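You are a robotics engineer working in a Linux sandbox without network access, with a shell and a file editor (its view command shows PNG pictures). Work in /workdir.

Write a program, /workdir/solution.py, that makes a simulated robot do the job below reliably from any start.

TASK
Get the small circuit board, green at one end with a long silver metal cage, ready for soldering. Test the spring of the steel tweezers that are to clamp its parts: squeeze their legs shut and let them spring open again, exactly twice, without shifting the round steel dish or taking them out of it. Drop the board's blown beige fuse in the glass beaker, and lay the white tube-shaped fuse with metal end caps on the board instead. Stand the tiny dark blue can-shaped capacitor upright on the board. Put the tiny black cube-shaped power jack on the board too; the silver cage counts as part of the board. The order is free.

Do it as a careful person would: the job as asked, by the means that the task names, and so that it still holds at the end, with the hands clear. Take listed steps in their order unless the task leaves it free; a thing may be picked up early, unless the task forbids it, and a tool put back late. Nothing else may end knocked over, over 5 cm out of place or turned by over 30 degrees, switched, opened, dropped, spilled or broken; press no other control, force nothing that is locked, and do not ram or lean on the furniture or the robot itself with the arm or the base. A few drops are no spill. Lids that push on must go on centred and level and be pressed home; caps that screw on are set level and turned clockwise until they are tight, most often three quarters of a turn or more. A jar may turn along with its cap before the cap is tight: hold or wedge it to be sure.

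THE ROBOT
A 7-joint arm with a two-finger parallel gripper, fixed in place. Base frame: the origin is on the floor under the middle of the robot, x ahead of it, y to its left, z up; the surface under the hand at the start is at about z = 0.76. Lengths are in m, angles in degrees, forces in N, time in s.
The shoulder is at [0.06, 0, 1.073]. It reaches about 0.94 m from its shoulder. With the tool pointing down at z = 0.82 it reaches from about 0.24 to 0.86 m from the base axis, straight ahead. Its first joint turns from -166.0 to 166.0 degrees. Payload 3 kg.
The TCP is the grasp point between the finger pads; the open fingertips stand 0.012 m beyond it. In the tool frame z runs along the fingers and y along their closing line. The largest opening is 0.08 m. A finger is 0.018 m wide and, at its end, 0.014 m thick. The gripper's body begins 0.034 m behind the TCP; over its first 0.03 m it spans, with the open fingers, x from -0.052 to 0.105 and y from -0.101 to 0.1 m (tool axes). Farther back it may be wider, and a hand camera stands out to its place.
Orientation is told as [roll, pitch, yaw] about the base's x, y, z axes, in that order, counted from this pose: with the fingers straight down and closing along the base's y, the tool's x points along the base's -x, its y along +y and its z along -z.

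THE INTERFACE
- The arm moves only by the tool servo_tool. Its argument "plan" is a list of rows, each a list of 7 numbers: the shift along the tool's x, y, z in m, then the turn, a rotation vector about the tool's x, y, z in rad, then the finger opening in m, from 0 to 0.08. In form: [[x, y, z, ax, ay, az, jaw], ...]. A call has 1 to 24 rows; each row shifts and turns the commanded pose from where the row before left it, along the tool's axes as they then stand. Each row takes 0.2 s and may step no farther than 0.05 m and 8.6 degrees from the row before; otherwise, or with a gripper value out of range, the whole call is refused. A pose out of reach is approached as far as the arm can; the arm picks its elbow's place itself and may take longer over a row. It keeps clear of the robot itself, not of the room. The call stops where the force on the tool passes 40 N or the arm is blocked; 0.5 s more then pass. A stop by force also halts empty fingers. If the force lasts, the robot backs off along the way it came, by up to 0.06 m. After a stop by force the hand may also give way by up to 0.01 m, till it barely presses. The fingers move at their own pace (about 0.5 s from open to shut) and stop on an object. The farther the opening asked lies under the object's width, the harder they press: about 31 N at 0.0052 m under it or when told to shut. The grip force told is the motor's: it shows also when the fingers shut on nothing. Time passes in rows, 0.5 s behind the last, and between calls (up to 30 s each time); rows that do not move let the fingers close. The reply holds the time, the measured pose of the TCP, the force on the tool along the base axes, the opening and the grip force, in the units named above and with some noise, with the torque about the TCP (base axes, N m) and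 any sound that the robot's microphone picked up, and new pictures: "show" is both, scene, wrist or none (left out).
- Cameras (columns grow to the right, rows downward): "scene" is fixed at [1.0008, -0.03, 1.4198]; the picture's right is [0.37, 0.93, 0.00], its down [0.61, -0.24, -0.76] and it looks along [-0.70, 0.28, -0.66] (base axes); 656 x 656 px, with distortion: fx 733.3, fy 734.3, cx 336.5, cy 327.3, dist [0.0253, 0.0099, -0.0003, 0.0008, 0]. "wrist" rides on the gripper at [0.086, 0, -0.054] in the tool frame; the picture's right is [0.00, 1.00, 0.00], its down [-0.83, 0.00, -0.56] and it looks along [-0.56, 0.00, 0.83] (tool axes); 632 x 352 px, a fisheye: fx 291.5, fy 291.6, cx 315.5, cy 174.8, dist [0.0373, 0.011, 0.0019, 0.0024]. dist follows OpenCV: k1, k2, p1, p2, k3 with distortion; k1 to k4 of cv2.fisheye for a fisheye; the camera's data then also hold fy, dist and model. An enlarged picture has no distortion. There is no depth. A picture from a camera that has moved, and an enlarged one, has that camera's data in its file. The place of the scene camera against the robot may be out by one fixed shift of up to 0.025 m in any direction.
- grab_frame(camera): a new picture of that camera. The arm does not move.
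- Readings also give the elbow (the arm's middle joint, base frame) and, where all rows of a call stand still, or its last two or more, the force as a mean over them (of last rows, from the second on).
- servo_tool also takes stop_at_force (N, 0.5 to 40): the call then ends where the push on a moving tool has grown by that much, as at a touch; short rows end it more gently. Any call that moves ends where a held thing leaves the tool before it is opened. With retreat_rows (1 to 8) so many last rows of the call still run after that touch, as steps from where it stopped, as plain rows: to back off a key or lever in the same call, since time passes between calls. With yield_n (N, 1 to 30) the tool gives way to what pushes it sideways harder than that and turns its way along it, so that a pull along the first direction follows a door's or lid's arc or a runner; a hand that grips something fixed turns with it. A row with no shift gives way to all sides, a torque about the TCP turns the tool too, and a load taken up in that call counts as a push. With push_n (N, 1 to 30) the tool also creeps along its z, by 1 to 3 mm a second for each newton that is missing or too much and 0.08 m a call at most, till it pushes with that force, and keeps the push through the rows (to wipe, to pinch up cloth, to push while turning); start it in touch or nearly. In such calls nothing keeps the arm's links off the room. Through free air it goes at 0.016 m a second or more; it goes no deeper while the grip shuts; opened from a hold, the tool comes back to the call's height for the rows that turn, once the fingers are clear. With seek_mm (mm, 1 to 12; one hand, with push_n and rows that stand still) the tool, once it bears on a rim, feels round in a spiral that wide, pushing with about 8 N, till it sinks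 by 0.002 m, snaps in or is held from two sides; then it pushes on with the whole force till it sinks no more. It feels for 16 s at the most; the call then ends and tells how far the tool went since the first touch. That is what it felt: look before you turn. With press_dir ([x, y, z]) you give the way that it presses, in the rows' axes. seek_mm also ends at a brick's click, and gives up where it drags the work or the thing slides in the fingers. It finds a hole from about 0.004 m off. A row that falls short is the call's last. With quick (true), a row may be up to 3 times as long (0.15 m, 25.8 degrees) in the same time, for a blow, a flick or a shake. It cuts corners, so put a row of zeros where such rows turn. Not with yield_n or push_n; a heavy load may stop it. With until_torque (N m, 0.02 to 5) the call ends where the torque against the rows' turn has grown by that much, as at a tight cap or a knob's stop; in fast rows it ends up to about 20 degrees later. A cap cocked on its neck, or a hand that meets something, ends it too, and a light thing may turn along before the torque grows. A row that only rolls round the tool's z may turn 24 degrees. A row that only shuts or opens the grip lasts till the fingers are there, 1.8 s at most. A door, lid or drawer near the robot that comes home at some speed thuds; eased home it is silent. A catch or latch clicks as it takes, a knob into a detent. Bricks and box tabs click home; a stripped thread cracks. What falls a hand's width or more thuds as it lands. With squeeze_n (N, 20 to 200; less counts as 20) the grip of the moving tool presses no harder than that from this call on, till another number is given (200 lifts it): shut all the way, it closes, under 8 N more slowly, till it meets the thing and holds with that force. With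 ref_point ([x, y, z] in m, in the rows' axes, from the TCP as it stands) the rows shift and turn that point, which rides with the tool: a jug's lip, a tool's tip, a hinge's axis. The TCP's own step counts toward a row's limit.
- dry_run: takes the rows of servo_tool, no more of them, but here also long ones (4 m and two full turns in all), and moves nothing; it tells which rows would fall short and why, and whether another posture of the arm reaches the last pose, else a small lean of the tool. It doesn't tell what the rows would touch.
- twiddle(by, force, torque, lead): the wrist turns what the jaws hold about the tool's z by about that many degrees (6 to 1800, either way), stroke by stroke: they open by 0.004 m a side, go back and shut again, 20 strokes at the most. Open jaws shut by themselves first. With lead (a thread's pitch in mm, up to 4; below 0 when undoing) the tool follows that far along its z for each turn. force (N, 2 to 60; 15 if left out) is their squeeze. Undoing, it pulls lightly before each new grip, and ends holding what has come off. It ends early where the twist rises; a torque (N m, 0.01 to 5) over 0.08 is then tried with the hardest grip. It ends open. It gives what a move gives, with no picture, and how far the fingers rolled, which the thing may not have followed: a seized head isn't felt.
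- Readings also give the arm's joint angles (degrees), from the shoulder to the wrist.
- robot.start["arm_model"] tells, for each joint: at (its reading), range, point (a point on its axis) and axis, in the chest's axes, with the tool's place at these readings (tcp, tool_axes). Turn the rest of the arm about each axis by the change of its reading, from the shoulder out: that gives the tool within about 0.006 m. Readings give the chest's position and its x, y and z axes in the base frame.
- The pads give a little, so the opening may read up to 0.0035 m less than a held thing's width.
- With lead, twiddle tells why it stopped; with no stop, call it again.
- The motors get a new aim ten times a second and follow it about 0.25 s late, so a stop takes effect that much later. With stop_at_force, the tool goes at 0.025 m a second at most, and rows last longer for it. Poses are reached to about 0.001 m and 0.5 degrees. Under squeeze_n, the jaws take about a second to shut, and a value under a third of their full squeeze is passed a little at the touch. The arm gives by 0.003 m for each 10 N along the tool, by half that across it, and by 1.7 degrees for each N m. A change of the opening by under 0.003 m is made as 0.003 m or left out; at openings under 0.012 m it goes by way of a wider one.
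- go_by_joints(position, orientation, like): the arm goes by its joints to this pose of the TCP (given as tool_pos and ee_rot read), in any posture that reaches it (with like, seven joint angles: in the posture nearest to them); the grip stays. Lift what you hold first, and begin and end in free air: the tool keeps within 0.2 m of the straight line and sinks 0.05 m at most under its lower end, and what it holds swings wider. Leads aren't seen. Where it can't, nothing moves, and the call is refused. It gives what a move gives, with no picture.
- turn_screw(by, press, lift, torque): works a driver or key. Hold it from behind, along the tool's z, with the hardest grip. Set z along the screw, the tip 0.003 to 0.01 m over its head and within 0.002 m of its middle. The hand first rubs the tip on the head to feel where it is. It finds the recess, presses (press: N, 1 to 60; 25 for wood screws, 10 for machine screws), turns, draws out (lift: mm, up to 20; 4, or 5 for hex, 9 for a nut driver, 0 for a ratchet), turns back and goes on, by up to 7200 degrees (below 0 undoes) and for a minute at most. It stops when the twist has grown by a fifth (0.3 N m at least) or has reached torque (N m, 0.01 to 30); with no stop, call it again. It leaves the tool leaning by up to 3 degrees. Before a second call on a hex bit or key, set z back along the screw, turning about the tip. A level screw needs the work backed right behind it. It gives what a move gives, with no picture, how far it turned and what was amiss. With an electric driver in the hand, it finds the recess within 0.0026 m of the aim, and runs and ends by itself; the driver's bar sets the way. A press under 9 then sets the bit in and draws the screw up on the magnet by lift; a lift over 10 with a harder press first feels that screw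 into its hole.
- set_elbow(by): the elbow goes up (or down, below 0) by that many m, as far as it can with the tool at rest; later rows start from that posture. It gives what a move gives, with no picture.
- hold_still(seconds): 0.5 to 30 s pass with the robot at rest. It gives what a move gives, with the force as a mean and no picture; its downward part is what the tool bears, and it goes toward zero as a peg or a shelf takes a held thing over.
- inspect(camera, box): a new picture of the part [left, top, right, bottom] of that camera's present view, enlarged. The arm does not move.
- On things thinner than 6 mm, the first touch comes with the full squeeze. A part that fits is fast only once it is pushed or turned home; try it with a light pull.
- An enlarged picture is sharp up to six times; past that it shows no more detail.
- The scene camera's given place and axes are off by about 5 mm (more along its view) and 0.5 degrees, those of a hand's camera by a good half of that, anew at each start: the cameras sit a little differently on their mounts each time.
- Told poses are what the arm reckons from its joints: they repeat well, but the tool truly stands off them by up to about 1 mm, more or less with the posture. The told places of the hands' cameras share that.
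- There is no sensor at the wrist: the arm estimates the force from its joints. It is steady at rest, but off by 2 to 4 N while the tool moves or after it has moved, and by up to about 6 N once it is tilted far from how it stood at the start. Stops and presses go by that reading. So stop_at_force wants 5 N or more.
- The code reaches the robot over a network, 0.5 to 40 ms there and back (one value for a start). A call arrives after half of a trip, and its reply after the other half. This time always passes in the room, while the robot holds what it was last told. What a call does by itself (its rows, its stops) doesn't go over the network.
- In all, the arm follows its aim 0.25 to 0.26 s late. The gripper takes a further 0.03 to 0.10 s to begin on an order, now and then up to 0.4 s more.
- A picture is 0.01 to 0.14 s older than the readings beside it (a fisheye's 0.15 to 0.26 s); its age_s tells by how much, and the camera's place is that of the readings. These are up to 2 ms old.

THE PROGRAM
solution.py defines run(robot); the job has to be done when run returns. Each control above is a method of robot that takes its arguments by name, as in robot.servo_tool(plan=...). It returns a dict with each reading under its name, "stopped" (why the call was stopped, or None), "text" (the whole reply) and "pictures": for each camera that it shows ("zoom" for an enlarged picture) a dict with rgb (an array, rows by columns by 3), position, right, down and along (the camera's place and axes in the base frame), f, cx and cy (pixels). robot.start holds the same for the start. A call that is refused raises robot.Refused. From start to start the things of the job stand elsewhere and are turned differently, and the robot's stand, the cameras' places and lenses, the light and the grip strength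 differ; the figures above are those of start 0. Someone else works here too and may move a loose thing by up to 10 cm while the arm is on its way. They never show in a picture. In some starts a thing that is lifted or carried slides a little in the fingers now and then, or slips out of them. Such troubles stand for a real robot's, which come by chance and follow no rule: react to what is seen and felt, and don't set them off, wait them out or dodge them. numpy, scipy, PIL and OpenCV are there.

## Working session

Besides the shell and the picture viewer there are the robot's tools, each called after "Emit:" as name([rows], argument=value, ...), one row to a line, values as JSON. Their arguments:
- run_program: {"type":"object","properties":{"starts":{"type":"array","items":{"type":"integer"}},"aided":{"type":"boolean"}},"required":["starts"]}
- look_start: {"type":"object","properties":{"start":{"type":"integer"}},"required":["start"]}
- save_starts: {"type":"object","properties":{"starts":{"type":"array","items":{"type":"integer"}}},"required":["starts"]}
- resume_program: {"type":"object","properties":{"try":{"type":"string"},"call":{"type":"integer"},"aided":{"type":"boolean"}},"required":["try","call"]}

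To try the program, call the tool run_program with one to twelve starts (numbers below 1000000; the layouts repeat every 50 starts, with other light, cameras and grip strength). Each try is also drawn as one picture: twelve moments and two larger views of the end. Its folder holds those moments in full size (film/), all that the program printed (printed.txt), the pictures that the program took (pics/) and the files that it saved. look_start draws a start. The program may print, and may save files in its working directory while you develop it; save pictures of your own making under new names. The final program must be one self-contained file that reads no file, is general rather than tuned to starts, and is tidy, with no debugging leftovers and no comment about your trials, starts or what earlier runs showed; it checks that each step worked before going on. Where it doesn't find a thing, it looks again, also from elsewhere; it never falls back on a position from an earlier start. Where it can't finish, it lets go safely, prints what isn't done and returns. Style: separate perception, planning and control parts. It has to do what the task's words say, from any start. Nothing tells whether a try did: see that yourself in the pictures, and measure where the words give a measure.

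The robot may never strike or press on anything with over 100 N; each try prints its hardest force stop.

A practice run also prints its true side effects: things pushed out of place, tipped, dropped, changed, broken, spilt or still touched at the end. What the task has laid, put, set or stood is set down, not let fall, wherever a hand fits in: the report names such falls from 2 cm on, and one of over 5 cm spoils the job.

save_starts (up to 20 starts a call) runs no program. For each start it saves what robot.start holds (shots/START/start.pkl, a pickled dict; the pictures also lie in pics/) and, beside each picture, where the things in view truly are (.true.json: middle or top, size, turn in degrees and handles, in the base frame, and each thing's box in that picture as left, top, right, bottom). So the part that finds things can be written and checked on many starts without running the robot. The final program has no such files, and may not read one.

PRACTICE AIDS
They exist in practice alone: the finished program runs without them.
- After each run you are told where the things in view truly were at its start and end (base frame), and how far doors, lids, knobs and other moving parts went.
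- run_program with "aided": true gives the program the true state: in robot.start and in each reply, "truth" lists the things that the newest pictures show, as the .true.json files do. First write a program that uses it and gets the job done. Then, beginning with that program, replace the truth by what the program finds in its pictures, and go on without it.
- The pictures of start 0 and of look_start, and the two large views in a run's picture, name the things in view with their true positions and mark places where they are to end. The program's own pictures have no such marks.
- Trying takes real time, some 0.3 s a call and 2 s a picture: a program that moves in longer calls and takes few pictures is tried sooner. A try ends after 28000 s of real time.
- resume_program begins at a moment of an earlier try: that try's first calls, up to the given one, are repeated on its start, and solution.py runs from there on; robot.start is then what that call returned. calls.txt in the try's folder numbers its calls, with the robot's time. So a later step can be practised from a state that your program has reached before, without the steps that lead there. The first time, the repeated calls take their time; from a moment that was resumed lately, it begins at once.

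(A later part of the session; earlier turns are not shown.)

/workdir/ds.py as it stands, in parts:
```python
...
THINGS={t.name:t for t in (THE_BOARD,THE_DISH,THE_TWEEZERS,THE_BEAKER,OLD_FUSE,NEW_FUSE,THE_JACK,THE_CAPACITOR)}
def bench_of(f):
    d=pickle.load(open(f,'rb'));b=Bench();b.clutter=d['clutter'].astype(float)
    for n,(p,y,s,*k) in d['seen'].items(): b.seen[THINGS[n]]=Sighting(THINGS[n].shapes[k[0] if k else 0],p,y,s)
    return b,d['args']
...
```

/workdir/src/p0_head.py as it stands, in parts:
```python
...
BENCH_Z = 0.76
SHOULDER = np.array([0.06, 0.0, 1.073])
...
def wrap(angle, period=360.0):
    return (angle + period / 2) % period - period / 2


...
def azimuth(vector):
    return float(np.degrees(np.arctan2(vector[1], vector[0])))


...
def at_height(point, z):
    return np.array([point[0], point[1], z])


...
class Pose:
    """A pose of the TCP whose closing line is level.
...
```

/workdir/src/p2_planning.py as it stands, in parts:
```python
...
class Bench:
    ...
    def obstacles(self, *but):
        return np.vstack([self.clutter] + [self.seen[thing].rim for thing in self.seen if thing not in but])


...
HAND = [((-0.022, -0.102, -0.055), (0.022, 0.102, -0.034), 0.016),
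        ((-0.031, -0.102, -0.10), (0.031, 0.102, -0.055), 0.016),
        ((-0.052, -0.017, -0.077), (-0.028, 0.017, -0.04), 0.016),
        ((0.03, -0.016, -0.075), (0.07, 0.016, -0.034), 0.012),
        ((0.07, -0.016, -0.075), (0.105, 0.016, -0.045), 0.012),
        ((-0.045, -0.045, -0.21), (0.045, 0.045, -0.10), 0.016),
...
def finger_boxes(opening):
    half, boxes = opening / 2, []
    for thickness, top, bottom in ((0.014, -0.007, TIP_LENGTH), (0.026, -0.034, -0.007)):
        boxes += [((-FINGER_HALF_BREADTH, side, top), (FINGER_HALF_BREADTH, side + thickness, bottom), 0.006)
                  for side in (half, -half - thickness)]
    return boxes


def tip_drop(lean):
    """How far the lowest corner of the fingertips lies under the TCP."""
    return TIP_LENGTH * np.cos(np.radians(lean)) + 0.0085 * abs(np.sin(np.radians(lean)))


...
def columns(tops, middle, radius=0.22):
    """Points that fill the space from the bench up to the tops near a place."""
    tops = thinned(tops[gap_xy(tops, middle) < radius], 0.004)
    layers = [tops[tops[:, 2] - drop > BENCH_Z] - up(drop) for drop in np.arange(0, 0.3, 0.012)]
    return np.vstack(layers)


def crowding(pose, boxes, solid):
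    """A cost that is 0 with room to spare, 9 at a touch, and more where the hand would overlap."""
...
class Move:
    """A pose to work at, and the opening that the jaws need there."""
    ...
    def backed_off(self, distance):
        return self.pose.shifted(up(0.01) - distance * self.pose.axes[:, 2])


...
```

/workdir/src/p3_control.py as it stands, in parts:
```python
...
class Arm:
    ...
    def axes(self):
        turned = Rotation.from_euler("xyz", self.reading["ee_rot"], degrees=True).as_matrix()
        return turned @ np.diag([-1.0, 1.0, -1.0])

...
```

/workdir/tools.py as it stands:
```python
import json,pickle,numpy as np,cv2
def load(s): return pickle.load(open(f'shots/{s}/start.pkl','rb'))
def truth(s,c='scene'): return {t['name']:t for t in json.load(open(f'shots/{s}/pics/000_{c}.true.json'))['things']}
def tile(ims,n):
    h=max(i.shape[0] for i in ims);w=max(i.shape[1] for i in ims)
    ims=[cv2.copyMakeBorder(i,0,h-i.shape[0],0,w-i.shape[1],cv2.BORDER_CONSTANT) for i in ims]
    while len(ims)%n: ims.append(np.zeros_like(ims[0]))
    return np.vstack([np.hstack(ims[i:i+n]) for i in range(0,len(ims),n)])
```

```bash
cd /workdir; ls runs | tail -20; cat lg.sh; cat runs/023_start60/printed.txt | head -50; ls runs/023_start60 | head -60
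```

```text
017_start0
017_start1
017_start15
017_start18
017_start19
017_start4
018_start50
018_start54
018_start65
018_start68
019_start54
020_start54
021_start0
022_start0
023_start51
023_start54
023_start56
023_start60
023_start63
023_start67
grep -v "^   follow\|^   refollow\|set_jaws 0.0[1-9]" runs/$1/log.txt | sed -E 's/stopped in (row [0-9]+): the force on the tool (changed|passed)[^[]*/\1 \2 /; s/, M\(.*//; s/ \[\., \.\]//' | awk -v a=$2 -v b=$3 '{if($1+0>0)n=$1+0; if(n>=a&&n<=b)print}' | cut -c1-${4:-170}
Lost sight of the white fuse; looking again.
Trouble in move_part: the hand has no free way to the white fuse
Trouble in move_part: the hand has no free way to the white fuse
Trouble in move_part: the hand has no free way to the white fuse
Trouble in move_part: the hand has no free way to the white fuse
Trouble in move_part: the hand has no free way to the white fuse
tipped capacitor
Trouble in move_part: the capacitor has slipped out
Lost sight of the capacitor; looking again.
Lost sight of the capacitor; looking again.
Lost sight of the capacitor; looking again.
Trouble in move_part: the hand has no free way to the white fuse
Trouble in move_part: the hand has no free way to the white fuse
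Trouble in move_part: the hand has no free way to the white fuse
Trouble in move_part: the hand has no free way to the white fuse
Trouble in move_part: the hand has no free way to the white fuse
Not done: the white fuse is not in place at the board; the tweezers were squeezed 0 times, not twice.
bench_085_plan_grasps.pkl
bench_095_plan_drops.pkl
bench_123_plan_grasps.pkl
bench_151_plan_grasps.pkl
bench_163_plan_grasps.pkl
bench_185_plan_grasps.pkl
bench_197_plan_grasps.pkl
bench_209_plan_grasps.pkl
bench_231_plan_grasps.pkl
bench_243_plan_grasps.pkl
bench_255_plan_grasps.pkl
bench_277_plan_grasps.pkl
bench_289_plan_grasps.pkl
bench_301_plan_grasps.pkl
bench_323_plan_grasps.pkl
bench_335_plan_grasps.pkl
bench_347_plan_grasps.pkl
bench_369_plan_grasps.pkl
bench_381_plan_grasps.pkl
bench_391_plan_placings.pkl
bench_419_plan_grasps.pkl
bench_461_plan_grasps.pkl
bench_480_plan_grasps.pkl
bench_499_plan_grasps.pkl
bench_518_plan_grasps.pkl
bench_528_plan_placings.pkl
bench_597_plan_grasps.pkl
bench_609_plan_grasps.pkl
bench_631_plan_grasps.pkl
bench_643_plan_grasps.pkl
bench_655_plan_grasps.pkl
bench_677_plan_grasps.pkl
bench_689_plan_grasps.pkl
bench_701_plan_grasps.pkl
bench_723_plan_grasps.pkl
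bench_735_plan_grasps.pkl
bench_747_plan_grasps.pkl
bench_769_plan_grasps.pkl
bench_781_plan_grasps.pkl
bench_793_plan_grasps.pkl
bench_815_plan_grasps.pkl
calls.txt
film
film.png
joints.txt
log.txt
pics
printed.txt
solution.py
```

```bash
cd /workdir; cat src/dev_tail.py tail_tip.py; cat t8.py; cat ds.py
```

```text
import sys, time as _t, traceback as _tb, functools as _f
_LOG=open('log.txt','w');_J=open('joints.txt','w');_R=[None,0]
def _fmt(x):
    if isinstance(x,Sighting): return 'S(%s yaw %.1f sc %.2f)%s'%(np.round(x.pos,4),x.yaw,x.score,''.join(' '+n for n in ('JACK_ON_SIDE','JACK_ON_END','CAPACITOR_LYING') if globals().get(n) is x.shape))
    if isinstance(x,Thing): return x.name
    if isinstance(x,Hold): return 'H(%s %s)'%(x.part.name,np.round(x.foot,4))
    if isinstance(x,Move): return 'M(%s yaw %.0f lean %.0f open %.4f cost %.2f %s)'%(np.round(x.pose.pos,4),x.pose.yaw,x.pose.lean,x.opening,x.cost,x.grip.angle if x.grip else '')
    if isinstance(x,Pose): return 'P(%s %.0f %.0f)'%(np.round(x.pos,4),x.yaw,x.lean)
    if isinstance(x,np.ndarray): return str(np.round(x,4)) if x.size<8 else str(x.shape)
    if isinstance(x,(float,np.floating)): return '%.4f'%x
    if isinstance(x,(list,tuple)): return '['+', '.join(map(_fmt,x[:2]))+']'
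    if isinstance(x,(View,Bench)) or callable(x): return '.'
    return str(x)
def _wrap(f,method=True):
    @_f.wraps(f)
    def g(*a,**k):
        try: r=f(*a,**k)
        except Exception as e:
            print(_R[1],f.__name__,'RAISED',repr(e),'' if isinstance(e,(Setback,NotFound)) else _tb.format_exc(),file=_LOG,flush=True);raise
        print(_R[1],f.__name__,*map(_fmt,a[method:]),'->',_fmt(r),file=_LOG,flush=True);return r
    return g
for _c,_ns in ((Scout,'scan hints'),(Job,'choose approach pick_up is_in_place recover'),(Arm,'set_jaws lower_onto rest')):
    for _n in _ns.split(): setattr(_c,_n,_wrap(getattr(_c,_n)))
for _n in ['calibrate']: globals()[_n]=_wrap(globals()[_n],False)
import pickle as _pk
def _dump(f):
    @_f.wraps(f)
    def g(*a):
        b=a[-1];_pk.dump(dict(seen={t.name:(x.pos,x.yaw,x.score,t.shapes.index(x.shape)) for t,x in b.seen.items()},clutter=b.clutter.astype('f4'),args=[x.name if isinstance(x,Thing) else _fmt(x) for x in a[:-1]]),open('bench_%03d_%s.pkl'%(_R[1],f.__name__),'wb'));return f(*a)
    return g
for _n in [n for n in globals() if n.startswith('plan_')]: globals()[_n]=_dump(globals()[_n])
_cal=calibrate
def calibrate(board,views,fv):
    print('fingers',[(round(follow(*p,.01).score,2),np.round(((follow(*p,.01).pos-p[0].pos)@turn_z(p[0].yaw))[:2]*1e3,1).tolist()) for p in fv],file=_LOG);return _cal(board,views,fv)
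_fol=follow
def follow(s,v,*a):
    r=_fol(s,v,*a)
    if _tb.extract_stack(limit=2)[0].name=='glance': print('   refollow',_fmt(r),'d',np.round((r.pos-s.pos)[:2]*1e3,1),file=_LOG)
    return r
_ref=refine
def refine(s,v):
    r=_ref(s,v)
    if sys._getframe(1).f_code.co_name in ('is_still_there','glance'): print('   follow',_fmt(r),'d',np.round((r.pos-s.pos)[:2]*1e3,1),file=_LOG)
    return r
_rec=Scout.recognise
def _r(self,t,*a):
    r=_rec(self,t,*a)
    if r.certainty<1.08 or _tb.extract_stack(limit=2)[0].name=='inspect': print('   recognise',t.name,_fmt(r),file=_LOG)
    return r
Scout.recognise=_r
class _Spy:
    def __init__(s,r): s.r=r;s.start=r.start;s.Refused=r.Refused
    def __getattr__(s,n):
        def f(**k):
            _R[1]+=1;r=getattr(s.r,n)(**k)
            if r.get('stopped') or 'heard' in r['text'] or 'fall short' in r['text'] or 'out of reach' in r['text']: print(_R[1],n,'!!',r.get('stopped'),r.get('tool_pos'),r.get('opening'),[l[:200] for l in r['text'].split('\n') if 'heard' in l or 'short' in l][:2],file=_LOG,flush=True)
            if 'joint angles' in r and n!='dry_run': print(_R[1],n,np.round(r['tool_pos'],2),np.round(r['joint angles']).astype(int).tolist(),file=_J,flush=True)
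            return r
        return f
_run=run
def run(robot):
    t=_t.time();_run(_Spy(robot));print('real',round(_t.time()-t),'cpu',round(_t.process_time()),'calls',_R[1],file=_LOG,flush=True)


_sob=Job.set_on_board;_did=set()
def _tip(self):
    part=self.hold.part;arm=self.arm
    if part in _did or part is not THE_CAPACITOR: return _sob(self)
    _did.add(part);rng=np.random.default_rng(int(self.robot.start['pictures']['scene']['rgb'].sum())+len(_did))
    p=self.hold.grasp.pose.pos;lean=-52;z=.024
    if part is THE_CAPACITOR and rng.random()<.5: p=self.bench.seen[THE_BOARD].point(rng.uniform(-.005,.005),-.003);z=.029;print('on board')
    for _ in range(30):
        g=Move(Pose(at_height(p,BENCH_Z+z),azimuth(p)+rng.uniform(-90,190),lean),.03)
        ok=list(best_moves([g],self.bench,self.bench.obstacles()))
        if ok and ok[0].cost<3 and arm.can_reach(*self.way_to(g),g.pose): break
    else: return _sob(self)
    arm.go(*self.way_to(g));arm.feel_to(g.pose);arm.set_jaws(.03);self.robot.hold_still(seconds=2);arm.go(g.backed_off(0),g.backed_off(.06));arm.set_jaws(0)
    print('tipped',part.name);self.check_hold()
Job.set_on_board=_tip
Job.test_tweezers=lambda self:None
from ds import *
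import sys
ims=[]
for f in sys.argv[1:]:
    b,a=bench_of(f);t=THINGS[a[0]];G=list(islice(plan_grasps(t,b),6));print(f,[(round(g.pose.yaw),g.pose.lean,round(g.opening,3),round(g.cost,1),g.grip.angle) for g in G])
    ims.append(plot(b,b.seen[t].pos,.22,600,G[:1]))
show('a',tile(ims,2))
import pickle,cv2,numpy as np
exec(open('/workdir/src/p0_head.py').read())
exec(open('/workdir/src/p1_perception.py').read())
exec(open('/workdir/src/p2_planning.py').read())
from tools import tile
def data(s,run='007'):
    D=pickle.load(open(f'/workdir/runs/{run}_start{s}/data.pkl','rb'))
    for d in D:
        d['pic']['rgb']=cv2.imdecode(d['pic']['rgb'],1)
    return D
def show(name,im): cv2.imwrite(f'/workdir/v/{name}.png',im[...,::-1] if im.ndim==3 else im)
def ortho_dev(v,c,yaw,hx,hy,res):
    xs=np.arange(-hx,hx+1e-9,res);ys=np.arange(hy,-hy-1e-9,-res)
    P=c+xs[None,:,None]*heading(yaw)+ys[:,None,None]*heading(yaw+90)
    uv=v.project(P).astype(np.float32)
    return cv2.remap(v.rgb,uv[...,0],uv[...,1],cv2.INTER_CUBIC)
def mounts(): return pickle.load(open('/workdir/mounts.pkl','rb'))
def draw(v,x,r=None,size=300):
    P,_=x.outline(v);uv=v.project(P);c=v.project(x.pos);r=r or int(max(30,1.7*x.shape.radius/v.pixel_size(x.pos)))
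    k=size/(2*r);A=np.array([[k,0,size/2-k*c[0]],[0,k,size/2-k*c[1]]]);im=cv2.warpAffine(v.rgb,A,(size,size),flags=cv2.INTER_CUBIC)
    for p in uv: cv2.circle(im,tuple(np.round((A@[*p,1])*16).astype(int)),16,(255,0,0),-1,cv2.LINE_AA,4)
    cv2.putText(im,'%.2f'%x.score,(3,16),0,.55,(255,255,0),2)
    return im
import json,glob,os
def pic(run,name):
    d=json.load(open(f'/workdir/runs/{run}/pics/{name}.json'));d['rgb']=cv2.imread(f'/workdir/runs/{run}/pics/{name}.png')[...,::-1];return d
def names(run,kind='zoom'): return sorted([os.path.basename(f)[:-4] for f in glob.glob(f'/workdir/runs/{run}/pics/*_{kind}.png')],key=lambda n:int(n.split('_')[0]))
def best_fit(shape, view, near, within=0.02, foot_z=BENCH_Z):
    return next(iter(locate(shape, view, near, within, foot_z)), Sighting(shape, np.asarray(near)))
THINGS={t.name:t for t in (THE_BOARD,THE_DISH,THE_TWEEZERS,THE_BEAKER,OLD_FUSE,NEW_FUSE,THE_JACK,THE_CAPACITOR)}
def bench_of(f):
    d=pickle.load(open(f,'rb'));b=Bench();b.clutter=d['clutter'].astype(float)
    for n,(p,y,s,*k) in d['seen'].items(): b.seen[THINGS[n]]=Sighting(THINGS[n].shapes[k[0] if k else 0],p,y,s)
    return b,d['args']
def plot(b,c,half=.3,size=700,moves=()):
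    im=np.full((size,size,3),255,np.uint8);k=size/2/half
    f=lambda p:(int(size/2-(p[1]-c[1])*k),int(size/2-(p[0]-c[0])*k))
    for p in b.clutter[np.argsort(b.clutter[:,2])]:
        col=cv2.applyColorMap(np.uint8([[np.clip(np.sqrt(max(p[2]-.76,0)/.2),0,1)*255]]),cv2.COLORMAP_JET)[0,0][::-1]
        cv2.circle(im,f(p),2,tuple(map(int,col)),-1)
    for t in b.seen:
        for p in b.seen[t].rim: cv2.circle(im,f(p),1,(0,0,0),-1)
    for m in moves:
        for lo,hi,_ in HAND[:5]+finger_boxes(m.opening):
            P=np.array(list(product(*zip(lo,hi))))@m.pose.axes.T+m.pose.pos
            cv2.polylines(im,[cv2.convexHull(np.array([f(p) for p in P]))],True,(255,0,255),1)
    return im
import re
def runinfo(run):
    L=open(f'/workdir/runs/{run}/log.txt').read();f=lambda s:np.array(s.split(),float)
    mount=f(re.search(r'calibrate .*-> \[(.*)\]',L)[1]);S={}
    for m in re.finditer(r'scan (.*?) \[.*S\(\[(.*?)\] yaw (\S+)',L): S.setdefault(m[1],[]).append(Sighting(THINGS[m[1]].shapes[0],f(m[2]),float(m[3])))
    return mount,S
```

```bash
cd /workdir; bash lg.sh 023_start60 95 200; python t8.py runs/023_start60/bench_123_plan_grasps.pkl runs/023_start60/bench_151_plan_grasps.pkl
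```

```text
95 pick_up beige fuse -> None
96 choose beaker . -> M([0.6022 0.1546 0.832 ] yaw 15 lean 0 open 0.0163 cost 0.00 )
102 approach beaker . -> M([0.6024 0.1543 0.832 ] yaw 15 lean 0 open 0.0163 cost 0.00 )
103 lower_onto P([0.6024 0.1543 0.832 ] 15 0) -> 0.0005
   recognise beige fuse S([0.6021 0.1553 0.7722] yaw 15.0 sc 0.91)
110 is_in_place beige fuse -> True
110 hints white fuse -> [[ 0.782  -0.3216  0.7632], [ 0.7073 -0.0722  0.7632]]
123 scan white fuse [ 0.782  -0.3216  0.7632] 0 -> S([ 0.7817 -0.3215  0.7632] yaw 115.8 sc 0.90)
124 choose white fuse . -> M([ 0.7817 -0.3215  0.7743] yaw 26 lean 10 open 0.0460 cost 3.60 0)
   recognise white fuse S([ 0.7816 -0.3221  0.7632] yaw 0.0 sc 0.00)
135 scan white fuse [ 0.7816 -0.3221  0.7632] 0 -> None
139 hints white fuse -> [[ 0.8564 -0.3285  0.7632], [ 0.8307 -0.1992  0.7632]]
151 scan white fuse [ 0.8564 -0.3285  0.7632] 0 -> S([ 0.8568 -0.3284  0.7632] yaw 103.7 sc 0.85)
163 scan white fuse [ 0.8568 -0.3284  0.7632] 70 -> S([ 0.8569 -0.3285  0.7632] yaw 103.6 sc 0.89)
   recognise white fuse S([ 0.879  -0.311   0.7632] yaw 89.9 sc 0.34)
169 scan white fuse [ 0.8569 -0.3285  0.7632] -70 -> None
173 hints white fuse -> [[ 0.8569 -0.3283  0.7632], [ 0.828  -0.1862  0.7632]]
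185 scan white fuse [ 0.8569 -0.3283  0.7632] 0 -> S([ 0.8567 -0.3286  0.7632] yaw 103.6 sc 0.86)
185 choose RAISED Setback('the hand has no free way to the white fuse') 
185 approach RAISED Setback('the hand has no free way to the white fuse') 
185 pick_up RAISED Setback('the hand has no free way to the white fuse') 
185 recover -> None
197 scan white fuse [ 0.8567 -0.3286  0.7632] 0 -> S([ 0.8568 -0.3285  0.7632] yaw 103.6 sc 0.87)
runs/023_start60/bench_123_plan_grasps.pkl [(26, 10, np.float64(0.046), np.float64(3.6), 0), (21, 10, np.float64(0.046), np.float64(3.9), 0), (31, 10, np.float64(0.046), np.float64(4.0), 0), (26, 20, np.float64(0.046), np.float64(4.2), 0), (21, 20, np.float64(0.046), np.float64(4.4), 0), (31, 20, np.float64(0.046), np.float64(4.5), 0)]
runs/023_start60/bench_151_plan_grasps.pkl []
```

View /workdir/runs/023_start60/film.png

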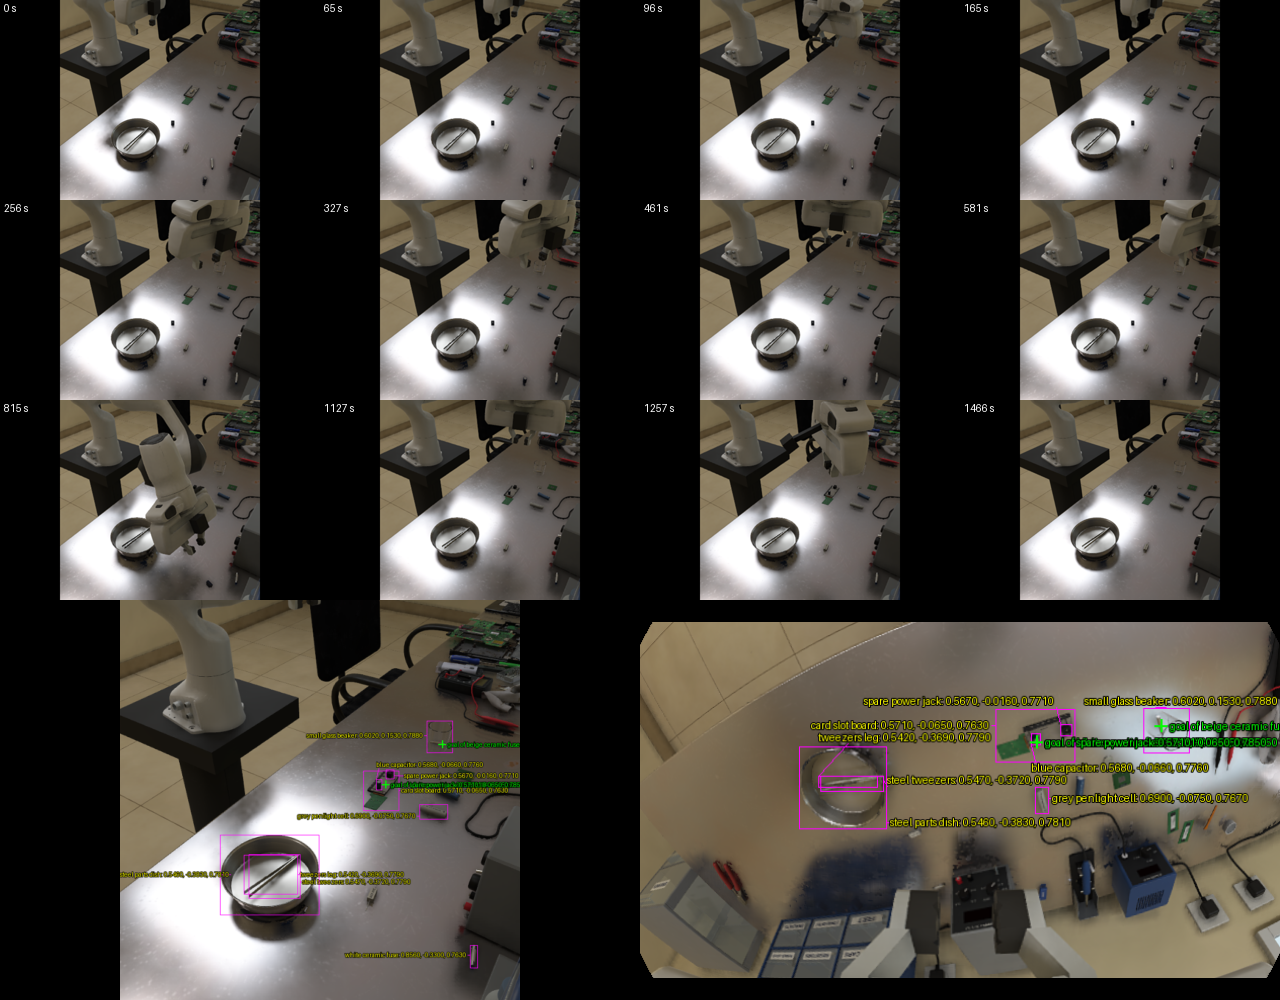

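View /workdir/v/a.png

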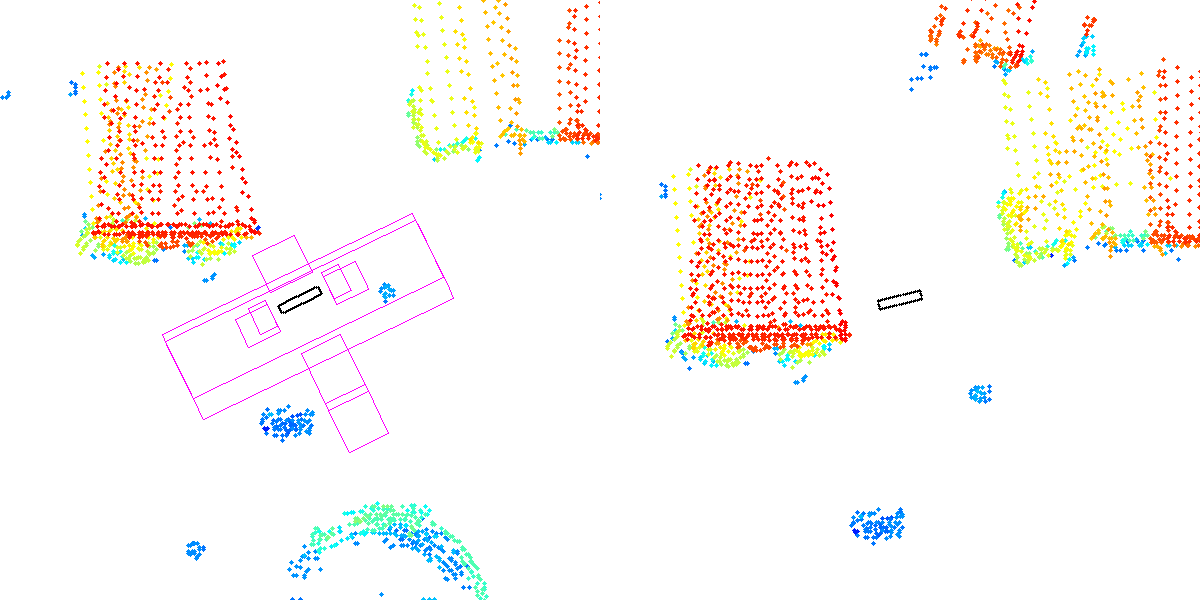

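```bash
cd /workdir; cat > t21.py <<'E'
from ds import *
import sys
b,a=bench_of(sys.argv[1]);t=THINGS[a[0]];s=b.seen[t];print(s.pos,s.yaw,azimuth(s.pos))
solid=columns(b.obstacles(t),s.pos)
for lean in (10,20,25,30,35,40):
  for dy in (-100,-90,-60,-45,-30,0,30,45,60,90):
    yaw=azimuth(s.pos)+dy
    p=Pose(at_height(s.pos,BENCH_Z+.001+tip_drop(lean)),yaw,lean);m=Move(p,.03)
    def st(pose):
        along = pose.axes[:, 2]
        wrist = pose.pos - 0.207 * along - SHOULDER
        return np.hypot(wrist @ along, np.linalg.norm(wrist - (wrist @ along) * along) - 0.088)
    if st(p)<.74: print(lean,dy,'skew',round(wrap(yaw-s.yaw,180)),'stretch %.3f %.3f'%(st(p),st(m.backed_off(.1))),'crowd %.1f %.1f'%(crowding(p,HAND+finger_boxes(.03),solid),crowding(m.backed_off(.1),HAND+finger_boxes(.03),solid)))
E
python t21.py runs/023_start60/bench_151_plan_grasps.pkl; bash lg.sh 023_start60 370 560
```

```text
[ 0.85678479 -0.32840307  0.763175  ] 103.6721405434218 -20.971680198209654
20 -45 skew 10 stretch 0.737 0.704 crowd 116.6 41.4
20 -30 skew 25 stretch 0.728 0.687 crowd 109.0 35.6
20 0 skew 55 stretch 0.721 0.675 crowd 51.6 54.4
20 30 skew 85 stretch 0.729 0.690 crowd 50.7 3.6
20 45 skew -80 stretch 0.739 0.707 crowd 30.6 0.0
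25 -45 skew 10 stretch 0.729 0.689 crowd 115.8 40.4
25 -30 skew 25 stretch 0.718 0.669 crowd 96.7 35.8
25 0 skew 55 stretch 0.710 0.654 crowd 51.4 21.0
25 30 skew 85 stretch 0.720 0.672 crowd 43.0 0.0
25 45 skew -80 stretch 0.731 0.694 crowd 22.1 0.0
30 -60 skew -5 stretch 0.739 0.707 crowd 113.8 44.8
30 -45 skew 10 stretch 0.722 0.676 crowd 115.9 41.7
30 -30 skew 25 stretch 0.710 0.653 crowd 76.9 44.4
30 0 skew 55 stretch 0.701 0.636 crowd 51.4 10.9
30 30 skew 85 stretch 0.711 0.657 crowd 31.0 0.0
30 45 skew -80 stretch 0.724 0.681 crowd 21.0 0.0
35 -60 skew -5 stretch 0.735 0.700 crowd 117.8 45.8
35 -45 skew 10 stretch 0.716 0.665 crowd 109.6 41.4
35 -30 skew 25 stretch 0.703 0.639 crowd 68.7 43.3
35 0 skew 55 stretch 0.694 0.620 crowd 51.6 9.3
35 30 skew 85 stretch 0.705 0.643 crowd 28.3 0.0
35 45 skew -80 stretch 0.719 0.671 crowd 17.9 0.0
35 60 skew -65 stretch 0.739 0.708 crowd 25.3 0.0
40 -60 skew -5 stretch 0.732 0.695 crowd 118.4 46.7
40 -45 skew 10 stretch 0.711 0.655 crowd 104.0 39.3
40 -30 skew 25 stretch 0.697 0.627 crowd 56.5 47.9
40 0 skew 55 stretch 0.690 0.607 crowd 50.8 5.6
40 30 skew 85 stretch 0.699 0.631 crowd 26.0 0.0
40 45 skew -80 stretch 0.714 0.662 crowd 13.7 0.0
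40 60 skew -65 stretch 0.737 0.703 crowd 23.2 0.0
381 scan power jack [ 0.5998 -0.244   0.771 ] 0 -> S([ 0.5996 -0.2438  0.771 ] yaw 32.3 sc 0.99)
382 choose power jack . -> M([ 0.5996 -0.2438  0.775 ] yaw 32 lean 0 open 0.0282 cost 0.67 90)
388 approach power jack . -> M([ 0.5995 -0.2437  0.775 ] yaw 32 lean 0 open 0.0282 cost 0.67 90)
389 lower_onto P([ 0.5995 -0.2437  0.775 ] 32 0) -> -0.0002
390 set_jaws 0.0000 -> 0.0131
391 pick_up power jack -> None
392 choose board . -> M([ 0.5672 -0.0159  0.7808] yaw 0 lean 0 open 0.0240 cost 0.01 )
398 approach board . -> M([ 0.567  -0.0161  0.7808] yaw 0 lean 0 open 0.0240 cost 0.01 )
399 servo_tool !! row 13 changed [0.5674, -0.0154, 0.7804] 0.0131 []
399 lower_onto P([ 0.567  -0.0161  0.7778] 0 0) -> 0.0026
   recognise power jack S([ 0.5671 -0.0148  0.777 ] yaw -0.0 sc 0.96)
407 is_in_place power jack -> True
407 hints capacitor -> [[ 0.7888 -0.3861  0.776 ], [0.968  0.0014 0.776 ]]
419 scan capacitor [ 0.7888 -0.3861  0.776 ] 0 -> S([ 0.7879 -0.3854  0.776 ] yaw -0.0 sc 0.91)
420 choose capacitor . -> M([ 0.7879 -0.3854  0.7802] yaw -5 lean 20 open 0.0240 cost 1.11 0)
426 approach capacitor . -> M([ 0.7876 -0.3862  0.7802] yaw -5 lean 20 open 0.0240 cost 1.11 0)
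427 lower_onto P([ 0.7876 -0.3862  0.7802] -5 20) -> -0.0006
428 set_jaws 0.0000 -> 0.0090
429 pick_up capacitor -> None
437 set_jaws 0 -> 0.0000
439 recover -> None
   recognise capacitor S([ 0.7433 -0.3689  0.8291] yaw 0.0 sc 0.00)
445 scan capacitor [ 0.7433 -0.3689  0.8291] 0 -> None
449 hints capacitor -> [[ 0.8015 -0.3868  0.765 ], [ 0.8623 -0.2056  0.776 ]]
461 scan capacitor [ 0.8015 -0.3868  0.765 ] 0 -> S([ 0.8022 -0.3869  0.765 ] yaw 159.3 sc 0.83) CAPACITOR_LYING
462 choose capacitor . -> M([ 0.7956 -0.3845  0.7757] yaw -11 lean 32 open 0.0283 cost 0.92 270)
480 scan capacitor [ 0.8035 -0.3885  0.765 ] 0 -> S([ 0.802  -0.3868  0.765 ] yaw 158.7 sc 0.84) CAPACITOR_LYING
481 choose capacitor . -> M([ 0.7955 -0.3843  0.7757] yaw -6 lean 32 open 0.0303 cost 0.96 270)
499 scan capacitor [ 0.8035 -0.3885  0.765 ] 0 -> S([ 0.8019 -0.3869  0.765 ] yaw 159.4 sc 0.87) CAPACITOR_LYING
500 choose capacitor . -> M([ 0.7953 -0.3844  0.7757] yaw -11 lean 32 open 0.0283 cost 0.82 270)
518 scan capacitor [ 0.8022 -0.388   0.765 ] 0 -> S([ 0.8019 -0.3868  0.765 ] yaw 159.6 sc 0.81) CAPACITOR_LYING
519 choose capacitor . -> M([ 0.7953 -0.3843  0.7757] yaw -10 lean 32 open 0.0283 cost 0.74 270)
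525 approach capacitor . -> M([ 0.7971 -0.3864  0.7757] yaw -11 lean 32 open 0.0283 cost 0.74 270)
526 lower_onto P([ 0.7971 -0.3864  0.7757] -11 32) -> 0.0009
527 set_jaws 0.0000 -> 0.0086
528 pick_up capacitor -> None
529 choose board . -> M([ 0.5746 -0.0726  0.7817] yaw -45 lean -54 open 0.0200 cost 0.41 )
535 approach board . -> M([ 0.5748 -0.0731  0.7817] yaw -45 lean -54 open 0.0200 cost 0.41 )
536 servo_tool !! row 13 changed [0.5758, -0.0727, 0.7809] 0.0086 []
536 lower_onto P([ 0.5748 -0.0731  0.7787] -45 -54) -> 0.0022
   recognise capacitor S([ 0.5679 -0.0645  0.782 ] yaw 0.0 sc 0.92)
544 is_in_place capacitor -> True
556 scan beaker [0.6024 0.1543 0.815 ] 0 -> S([0.6021 0.1545 0.815 ] yaw -0.0 sc 0.89)
```

```bash
cd /workdir; ls runs/023_start60/film; python - <<'E'
import cv2,glob,numpy as np
from tools import tile
fs=sorted(glob.glob('runs/023_start60/film/*.png'))
ims=[cv2.imread(f) for f in fs]
ref=None
for f,im in zip(fs,ims):
    if im.shape[0]!=656: print(f,im.shape);continue
    c=im[380:520,160:330].astype(float)
    if ref is None: ref=c
    print(f,np.abs(c-ref).mean().round(2));ref=c
show=tile([cv2.resize(im[380:520,160:330],None,fx=1.6,fy=1.6) for im in ims if im.shape[0]==656],4)
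cv2.imwrite('v/a.png',show)
E
```

```text
00_0s.png
01_65s.png
02_96s.png
03_165s.png
04_256s.png
05_327s.png
06_461s.png
07_581s.png
08_815s.png
09_1127s.png
10_1257s.png
11_1466s.png
runs/023_start60/film/00_0s.png (400, 640, 3)
runs/023_start60/film/01_65s.png (400, 640, 3)
runs/023_start60/film/02_96s.png (400, 640, 3)
runs/023_start60/film/03_165s.png (400, 640, 3)
runs/023_start60/film/04_256s.png (400, 640, 3)
runs/023_start60/film/05_327s.png (400, 640, 3)
runs/023_start60/film/06_461s.png (400, 640, 3)
runs/023_start60/film/07_581s.png (400, 640, 3)
runs/023_start60/film/08_815s.png (400, 640, 3)
runs/023_start60/film/09_1127s.png (400, 640, 3)
runs/023_start60/film/10_1257s.png (400, 640, 3)
runs/023_start60/film/11_1466s.png (400, 640, 3)Traceback (most recent call last):
  File "<stdin>", line 11, in <module>
  File "/workdir/tools.py", line 5, in tile
    h=max(i.shape[0] for i in ims);w=max(i.shape[1] for i in ims)
ValueError: max() iterable argument is empty
```

View /workdir/v/a.png

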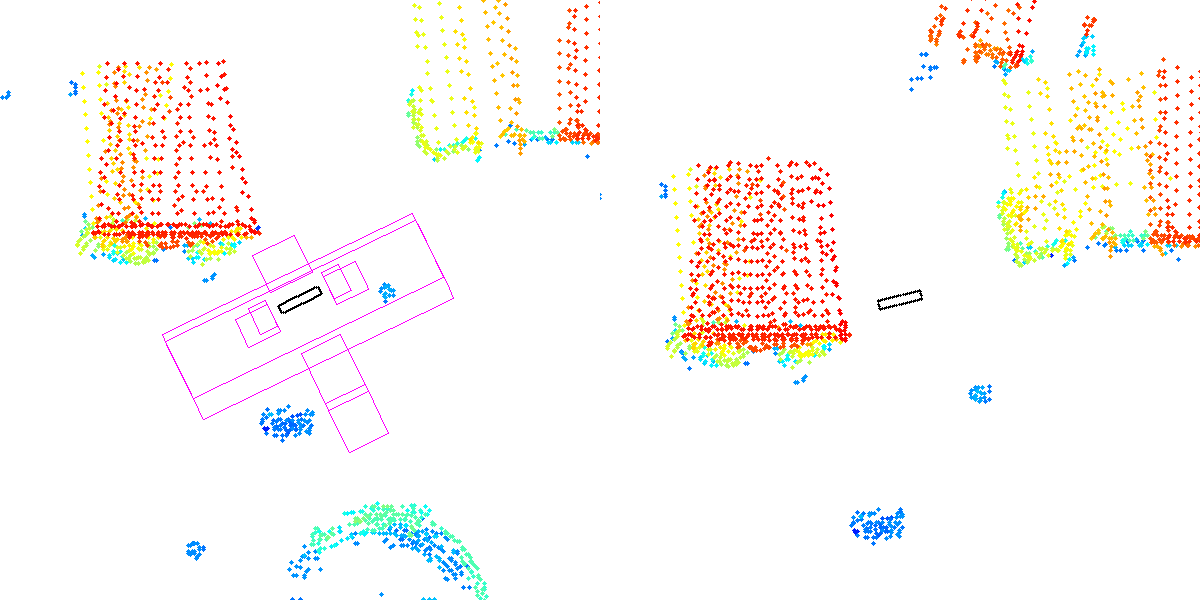

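```bash
cd /workdir; python - <<'E'
import cv2,glob,numpy as np
from tools import tile
fs=sorted(glob.glob('runs/023_start60/film/*.png'))
ims=[cv2.imread(f) for f in fs]
ref=None
for f,im in zip(fs,ims):
    c=im[230:330,215:330].astype(float)
    if ref is None: ref=c
    print(f,np.abs(c-ref).mean().round(2));ref=c
show=tile([cv2.resize(im[230:330,215:330],None,fx=2.2,fy=2.2) for im in ims],4)
cv2.imwrite('v/a.png',show)
E
sed -n '1,400p' runs/023_start60/joints.txt | awk '$1>=425 && $1<=545' | cut -c1-90 | awk 'NR%1==0' | head -70
```

```text
runs/023_start60/film/00_0s.png 0.0
runs/023_start60/film/01_65s.png 16.26
runs/023_start60/film/02_96s.png 7.3
runs/023_start60/film/03_165s.png 4.43
runs/023_start60/film/04_256s.png 13.16
runs/023_start60/film/05_327s.png 1.89
runs/023_start60/film/06_461s.png 6.24
runs/023_start60/film/07_581s.png 11.8
runs/023_start60/film/08_815s.png 43.67
runs/023_start60/film/09_1127s.png 29.8
runs/023_start60/film/10_1257s.png 4.19
runs/023_start60/film/11_1466s.png 11.28
426 servo_tool [ 0.79 -0.39  0.79] [-24, 66, -7, 62, 24, 36, -38]
427 servo_tool [ 0.79 -0.39  0.78] [-24, 67, -7, 61, 24, 35, -38]
428 servo_tool [ 0.79 -0.39  0.78] [-24, 67, -7, 61, 24, 35, -39]
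429 servo_tool [ 0.77 -0.38  0.84] [-24, 57, -8, 72, 24, 36, -40]
431 servo_tool [ 0.61 -0.3   0.86] [-34, 30, 5, 110, -4, 40, -144]
432 servo_tool [ 0.72 -0.36  0.86] [-38, 48, 7, 106, -12, -26, -180]
433 servo_tool [ 0.79 -0.38  0.79] [-36, 69, 8, 78, -15, -17, -179]
434 servo_tool [ 0.79 -0.38  0.78] [-36, 69, 9, 77, -15, -17, -179]
435 hold_still [ 0.79 -0.38  0.78] [-36, 69, 9, 77, -15, -17, -179]
436 servo_tool [ 0.74 -0.37  0.83] [-38, 55, 10, 97, -9, -23, -185]
437 servo_tool [ 0.74 -0.37  0.83] [-38, 55, 10, 97, -9, -23, -185]
438 servo_tool [ 0.74 -0.37  0.83] [-38, 55, 10, 97, -9, -23, -185]
439 servo_tool [ 0.71 -0.35  0.97] [-43, 32, 12, 113, -15, -16, -178]
440 servo_tool [ 0.61 -0.3   1.02] [-38, 16, 10, 105, -3, 59, -86]
441 servo_tool [ 0.69 -0.34  1.07] [-29, 32, 1, 75, 0, 74, -2]
444 servo_tool [ 0.66 -0.31  1.07] [-28, 23, 1, 87, 0, 69, 0]
446 servo_tool [ 0.67 -0.33  1.12] [-29, 27, 0, 75, 0, 79, -2]
448 servo_tool [ 0.68 -0.34  1.04] [-30, 29, 3, 82, -1, 68, -1]
450 servo_tool [ 0.69 -0.33  1.07] [-30, 31, 3, 75, -2, 74, -1]
453 servo_tool [ 0.66 -0.3   1.07] [-29, 23, 3, 88, -1, 69, 0]
456 servo_tool [ 0.73 -0.31  1.07] [-27, 36, 3, 66, -2, 77, 2]
459 servo_tool [ 0.68 -0.38  1.07] [-32, 35, 2, 69, -1, 76, -5]
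463 servo_tool [ 0.68 -0.38  1.07] [-32, 35, 2, 69, -1, 76, -5]
464 servo_tool [ 0.74 -0.38  0.87] [-40, 46, 13, 93, 9, 12, -31]
466 servo_tool [ 0.77 -0.38  0.82] [-38, 56, 13, 81, 8, 13, -31]
468 servo_tool [ 0.75 -0.38  0.97] [-40, 36, 13, 93, 9, 21, -29]
469 servo_tool [ 0.69 -0.34  1.07] [-29, 32, 1, 74, 0, 74, -2]
472 servo_tool [ 0.67 -0.3   1.07] [-27, 23, 1, 88, -1, 69, 0]
475 servo_tool [ 0.73 -0.31  1.07] [-26, 37, 2, 65, -1, 78, 2]
478 servo_tool [ 0.68 -0.38  1.07] [-32, 36, 0, 68, 0, 76, -6]
482 servo_tool [ 0.68 -0.38  1.07] [-32, 36, 0, 68, 0, 76, -6]
483 servo_tool [ 0.74 -0.38  0.87] [-43, 47, 16, 92, 11, 14, -38]
485 servo_tool [ 0.77 -0.38  0.82] [-40, 57, 15, 81, 9, 15, -37]
487 servo_tool [ 0.75 -0.38  0.97] [-43, 37, 16, 92, 10, 23, -35]
488 servo_tool [ 0.69 -0.34  1.07] [-29, 32, 2, 74, -1, 74, -2]
491 servo_tool [ 0.67 -0.3   1.07] [-28, 23, 2, 87, -1, 70, 0]
494 servo_tool [ 0.73 -0.31  1.07] [-26, 37, 2, 66, -1, 78, 2]
497 servo_tool [ 0.69 -0.38  1.07] [-32, 36, 0, 68, 0, 77, -6]
501 servo_tool [ 0.69 -0.38  1.07] [-32, 36, 0, 68, 0, 77, -6]
502 servo_tool [ 0.74 -0.37  0.87] [-40, 46, 13, 93, 10, 12, -32]
504 servo_tool [ 0.77 -0.38  0.82] [-37, 56, 12, 82, 9, 13, -32]
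506 servo_tool [ 0.75 -0.38  0.97] [-40, 36, 12, 93, 10, 22, -30]
507 servo_tool [ 0.69 -0.34  1.07] [-28, 31, 0, 75, 0, 74, -2]
510 servo_tool [ 0.67 -0.3   1.07] [-27, 23, 0, 88, 0, 69, 0]
513 servo_tool [ 0.73 -0.31  1.07] [-25, 37, 1, 66, 0, 77, 1]
516 servo_tool [ 0.68 -0.38  1.07] [-31, 35, -1, 68, 0, 77, -6]
520 servo_tool [ 0.68 -0.38  1.07] [-31, 35, -1, 68, 0, 76, -6]
521 servo_tool [ 0.74 -0.37  0.87] [-39, 46, 13, 93, 13, 13, -34]
523 servo_tool [ 0.77 -0.38  0.82] [-36, 56, 10, 81, 11, 13, -32]
525 servo_tool [ 0.8  -0.39  0.78] [-34, 66, 9, 70, 11, 15, -31]
526 servo_tool [ 0.8  -0.39  0.78] [-34, 66, 10, 69, 11, 15, -31]
527 servo_tool [ 0.8  -0.39  0.78] [-34, 66, 10, 69, 11, 15, -31]
528 servo_tool [ 0.77 -0.38  0.83] [-36, 55, 11, 82, 11, 13, -32]
530 servo_tool [ 0.63 -0.13  0.85] [-23, 57, 4, 66, 18, 107, 23]
532 servo_tool [ 0.6  -0.1   0.82] [-21, 52, 4, 81, 19, 97, 21]
534 servo_tool [ 0.57 -0.07  0.79] [-20, 49, 4, 91, 20, 90, 19]
536 servo_tool [ 0.58 -0.07  0.78] [-20, 50, 4, 90, 20, 89, 20]
537 servo_tool [ 0.58 -0.07  0.78] [-20, 50, 4, 90, 20, 89, 20]
538 servo_tool [ 0.58 -0.07  0.78] [-20, 50, 4, 90, 20, 89, 20]
539 servo_tool [ 0.59 -0.09  0.8 ] [-21, 50, 4, 87, 20, 93, 20]
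540 servo_tool [ 0.63 -0.13  0.85] [-23, 57, 3, 66, 18, 107, 23]
541 servo_tool [ 0.56 -0.07  0.98] [-10, -1, 3, 135, 0, 46, -1]
543 servo_tool [ 0.56 -0.08  0.98] [-10, 0, 2, 133, 0, 47, -72]
545 servo_tool [0.56 0.14 1.07] [0, -5, 15, 125, 2, 60, 0]
```

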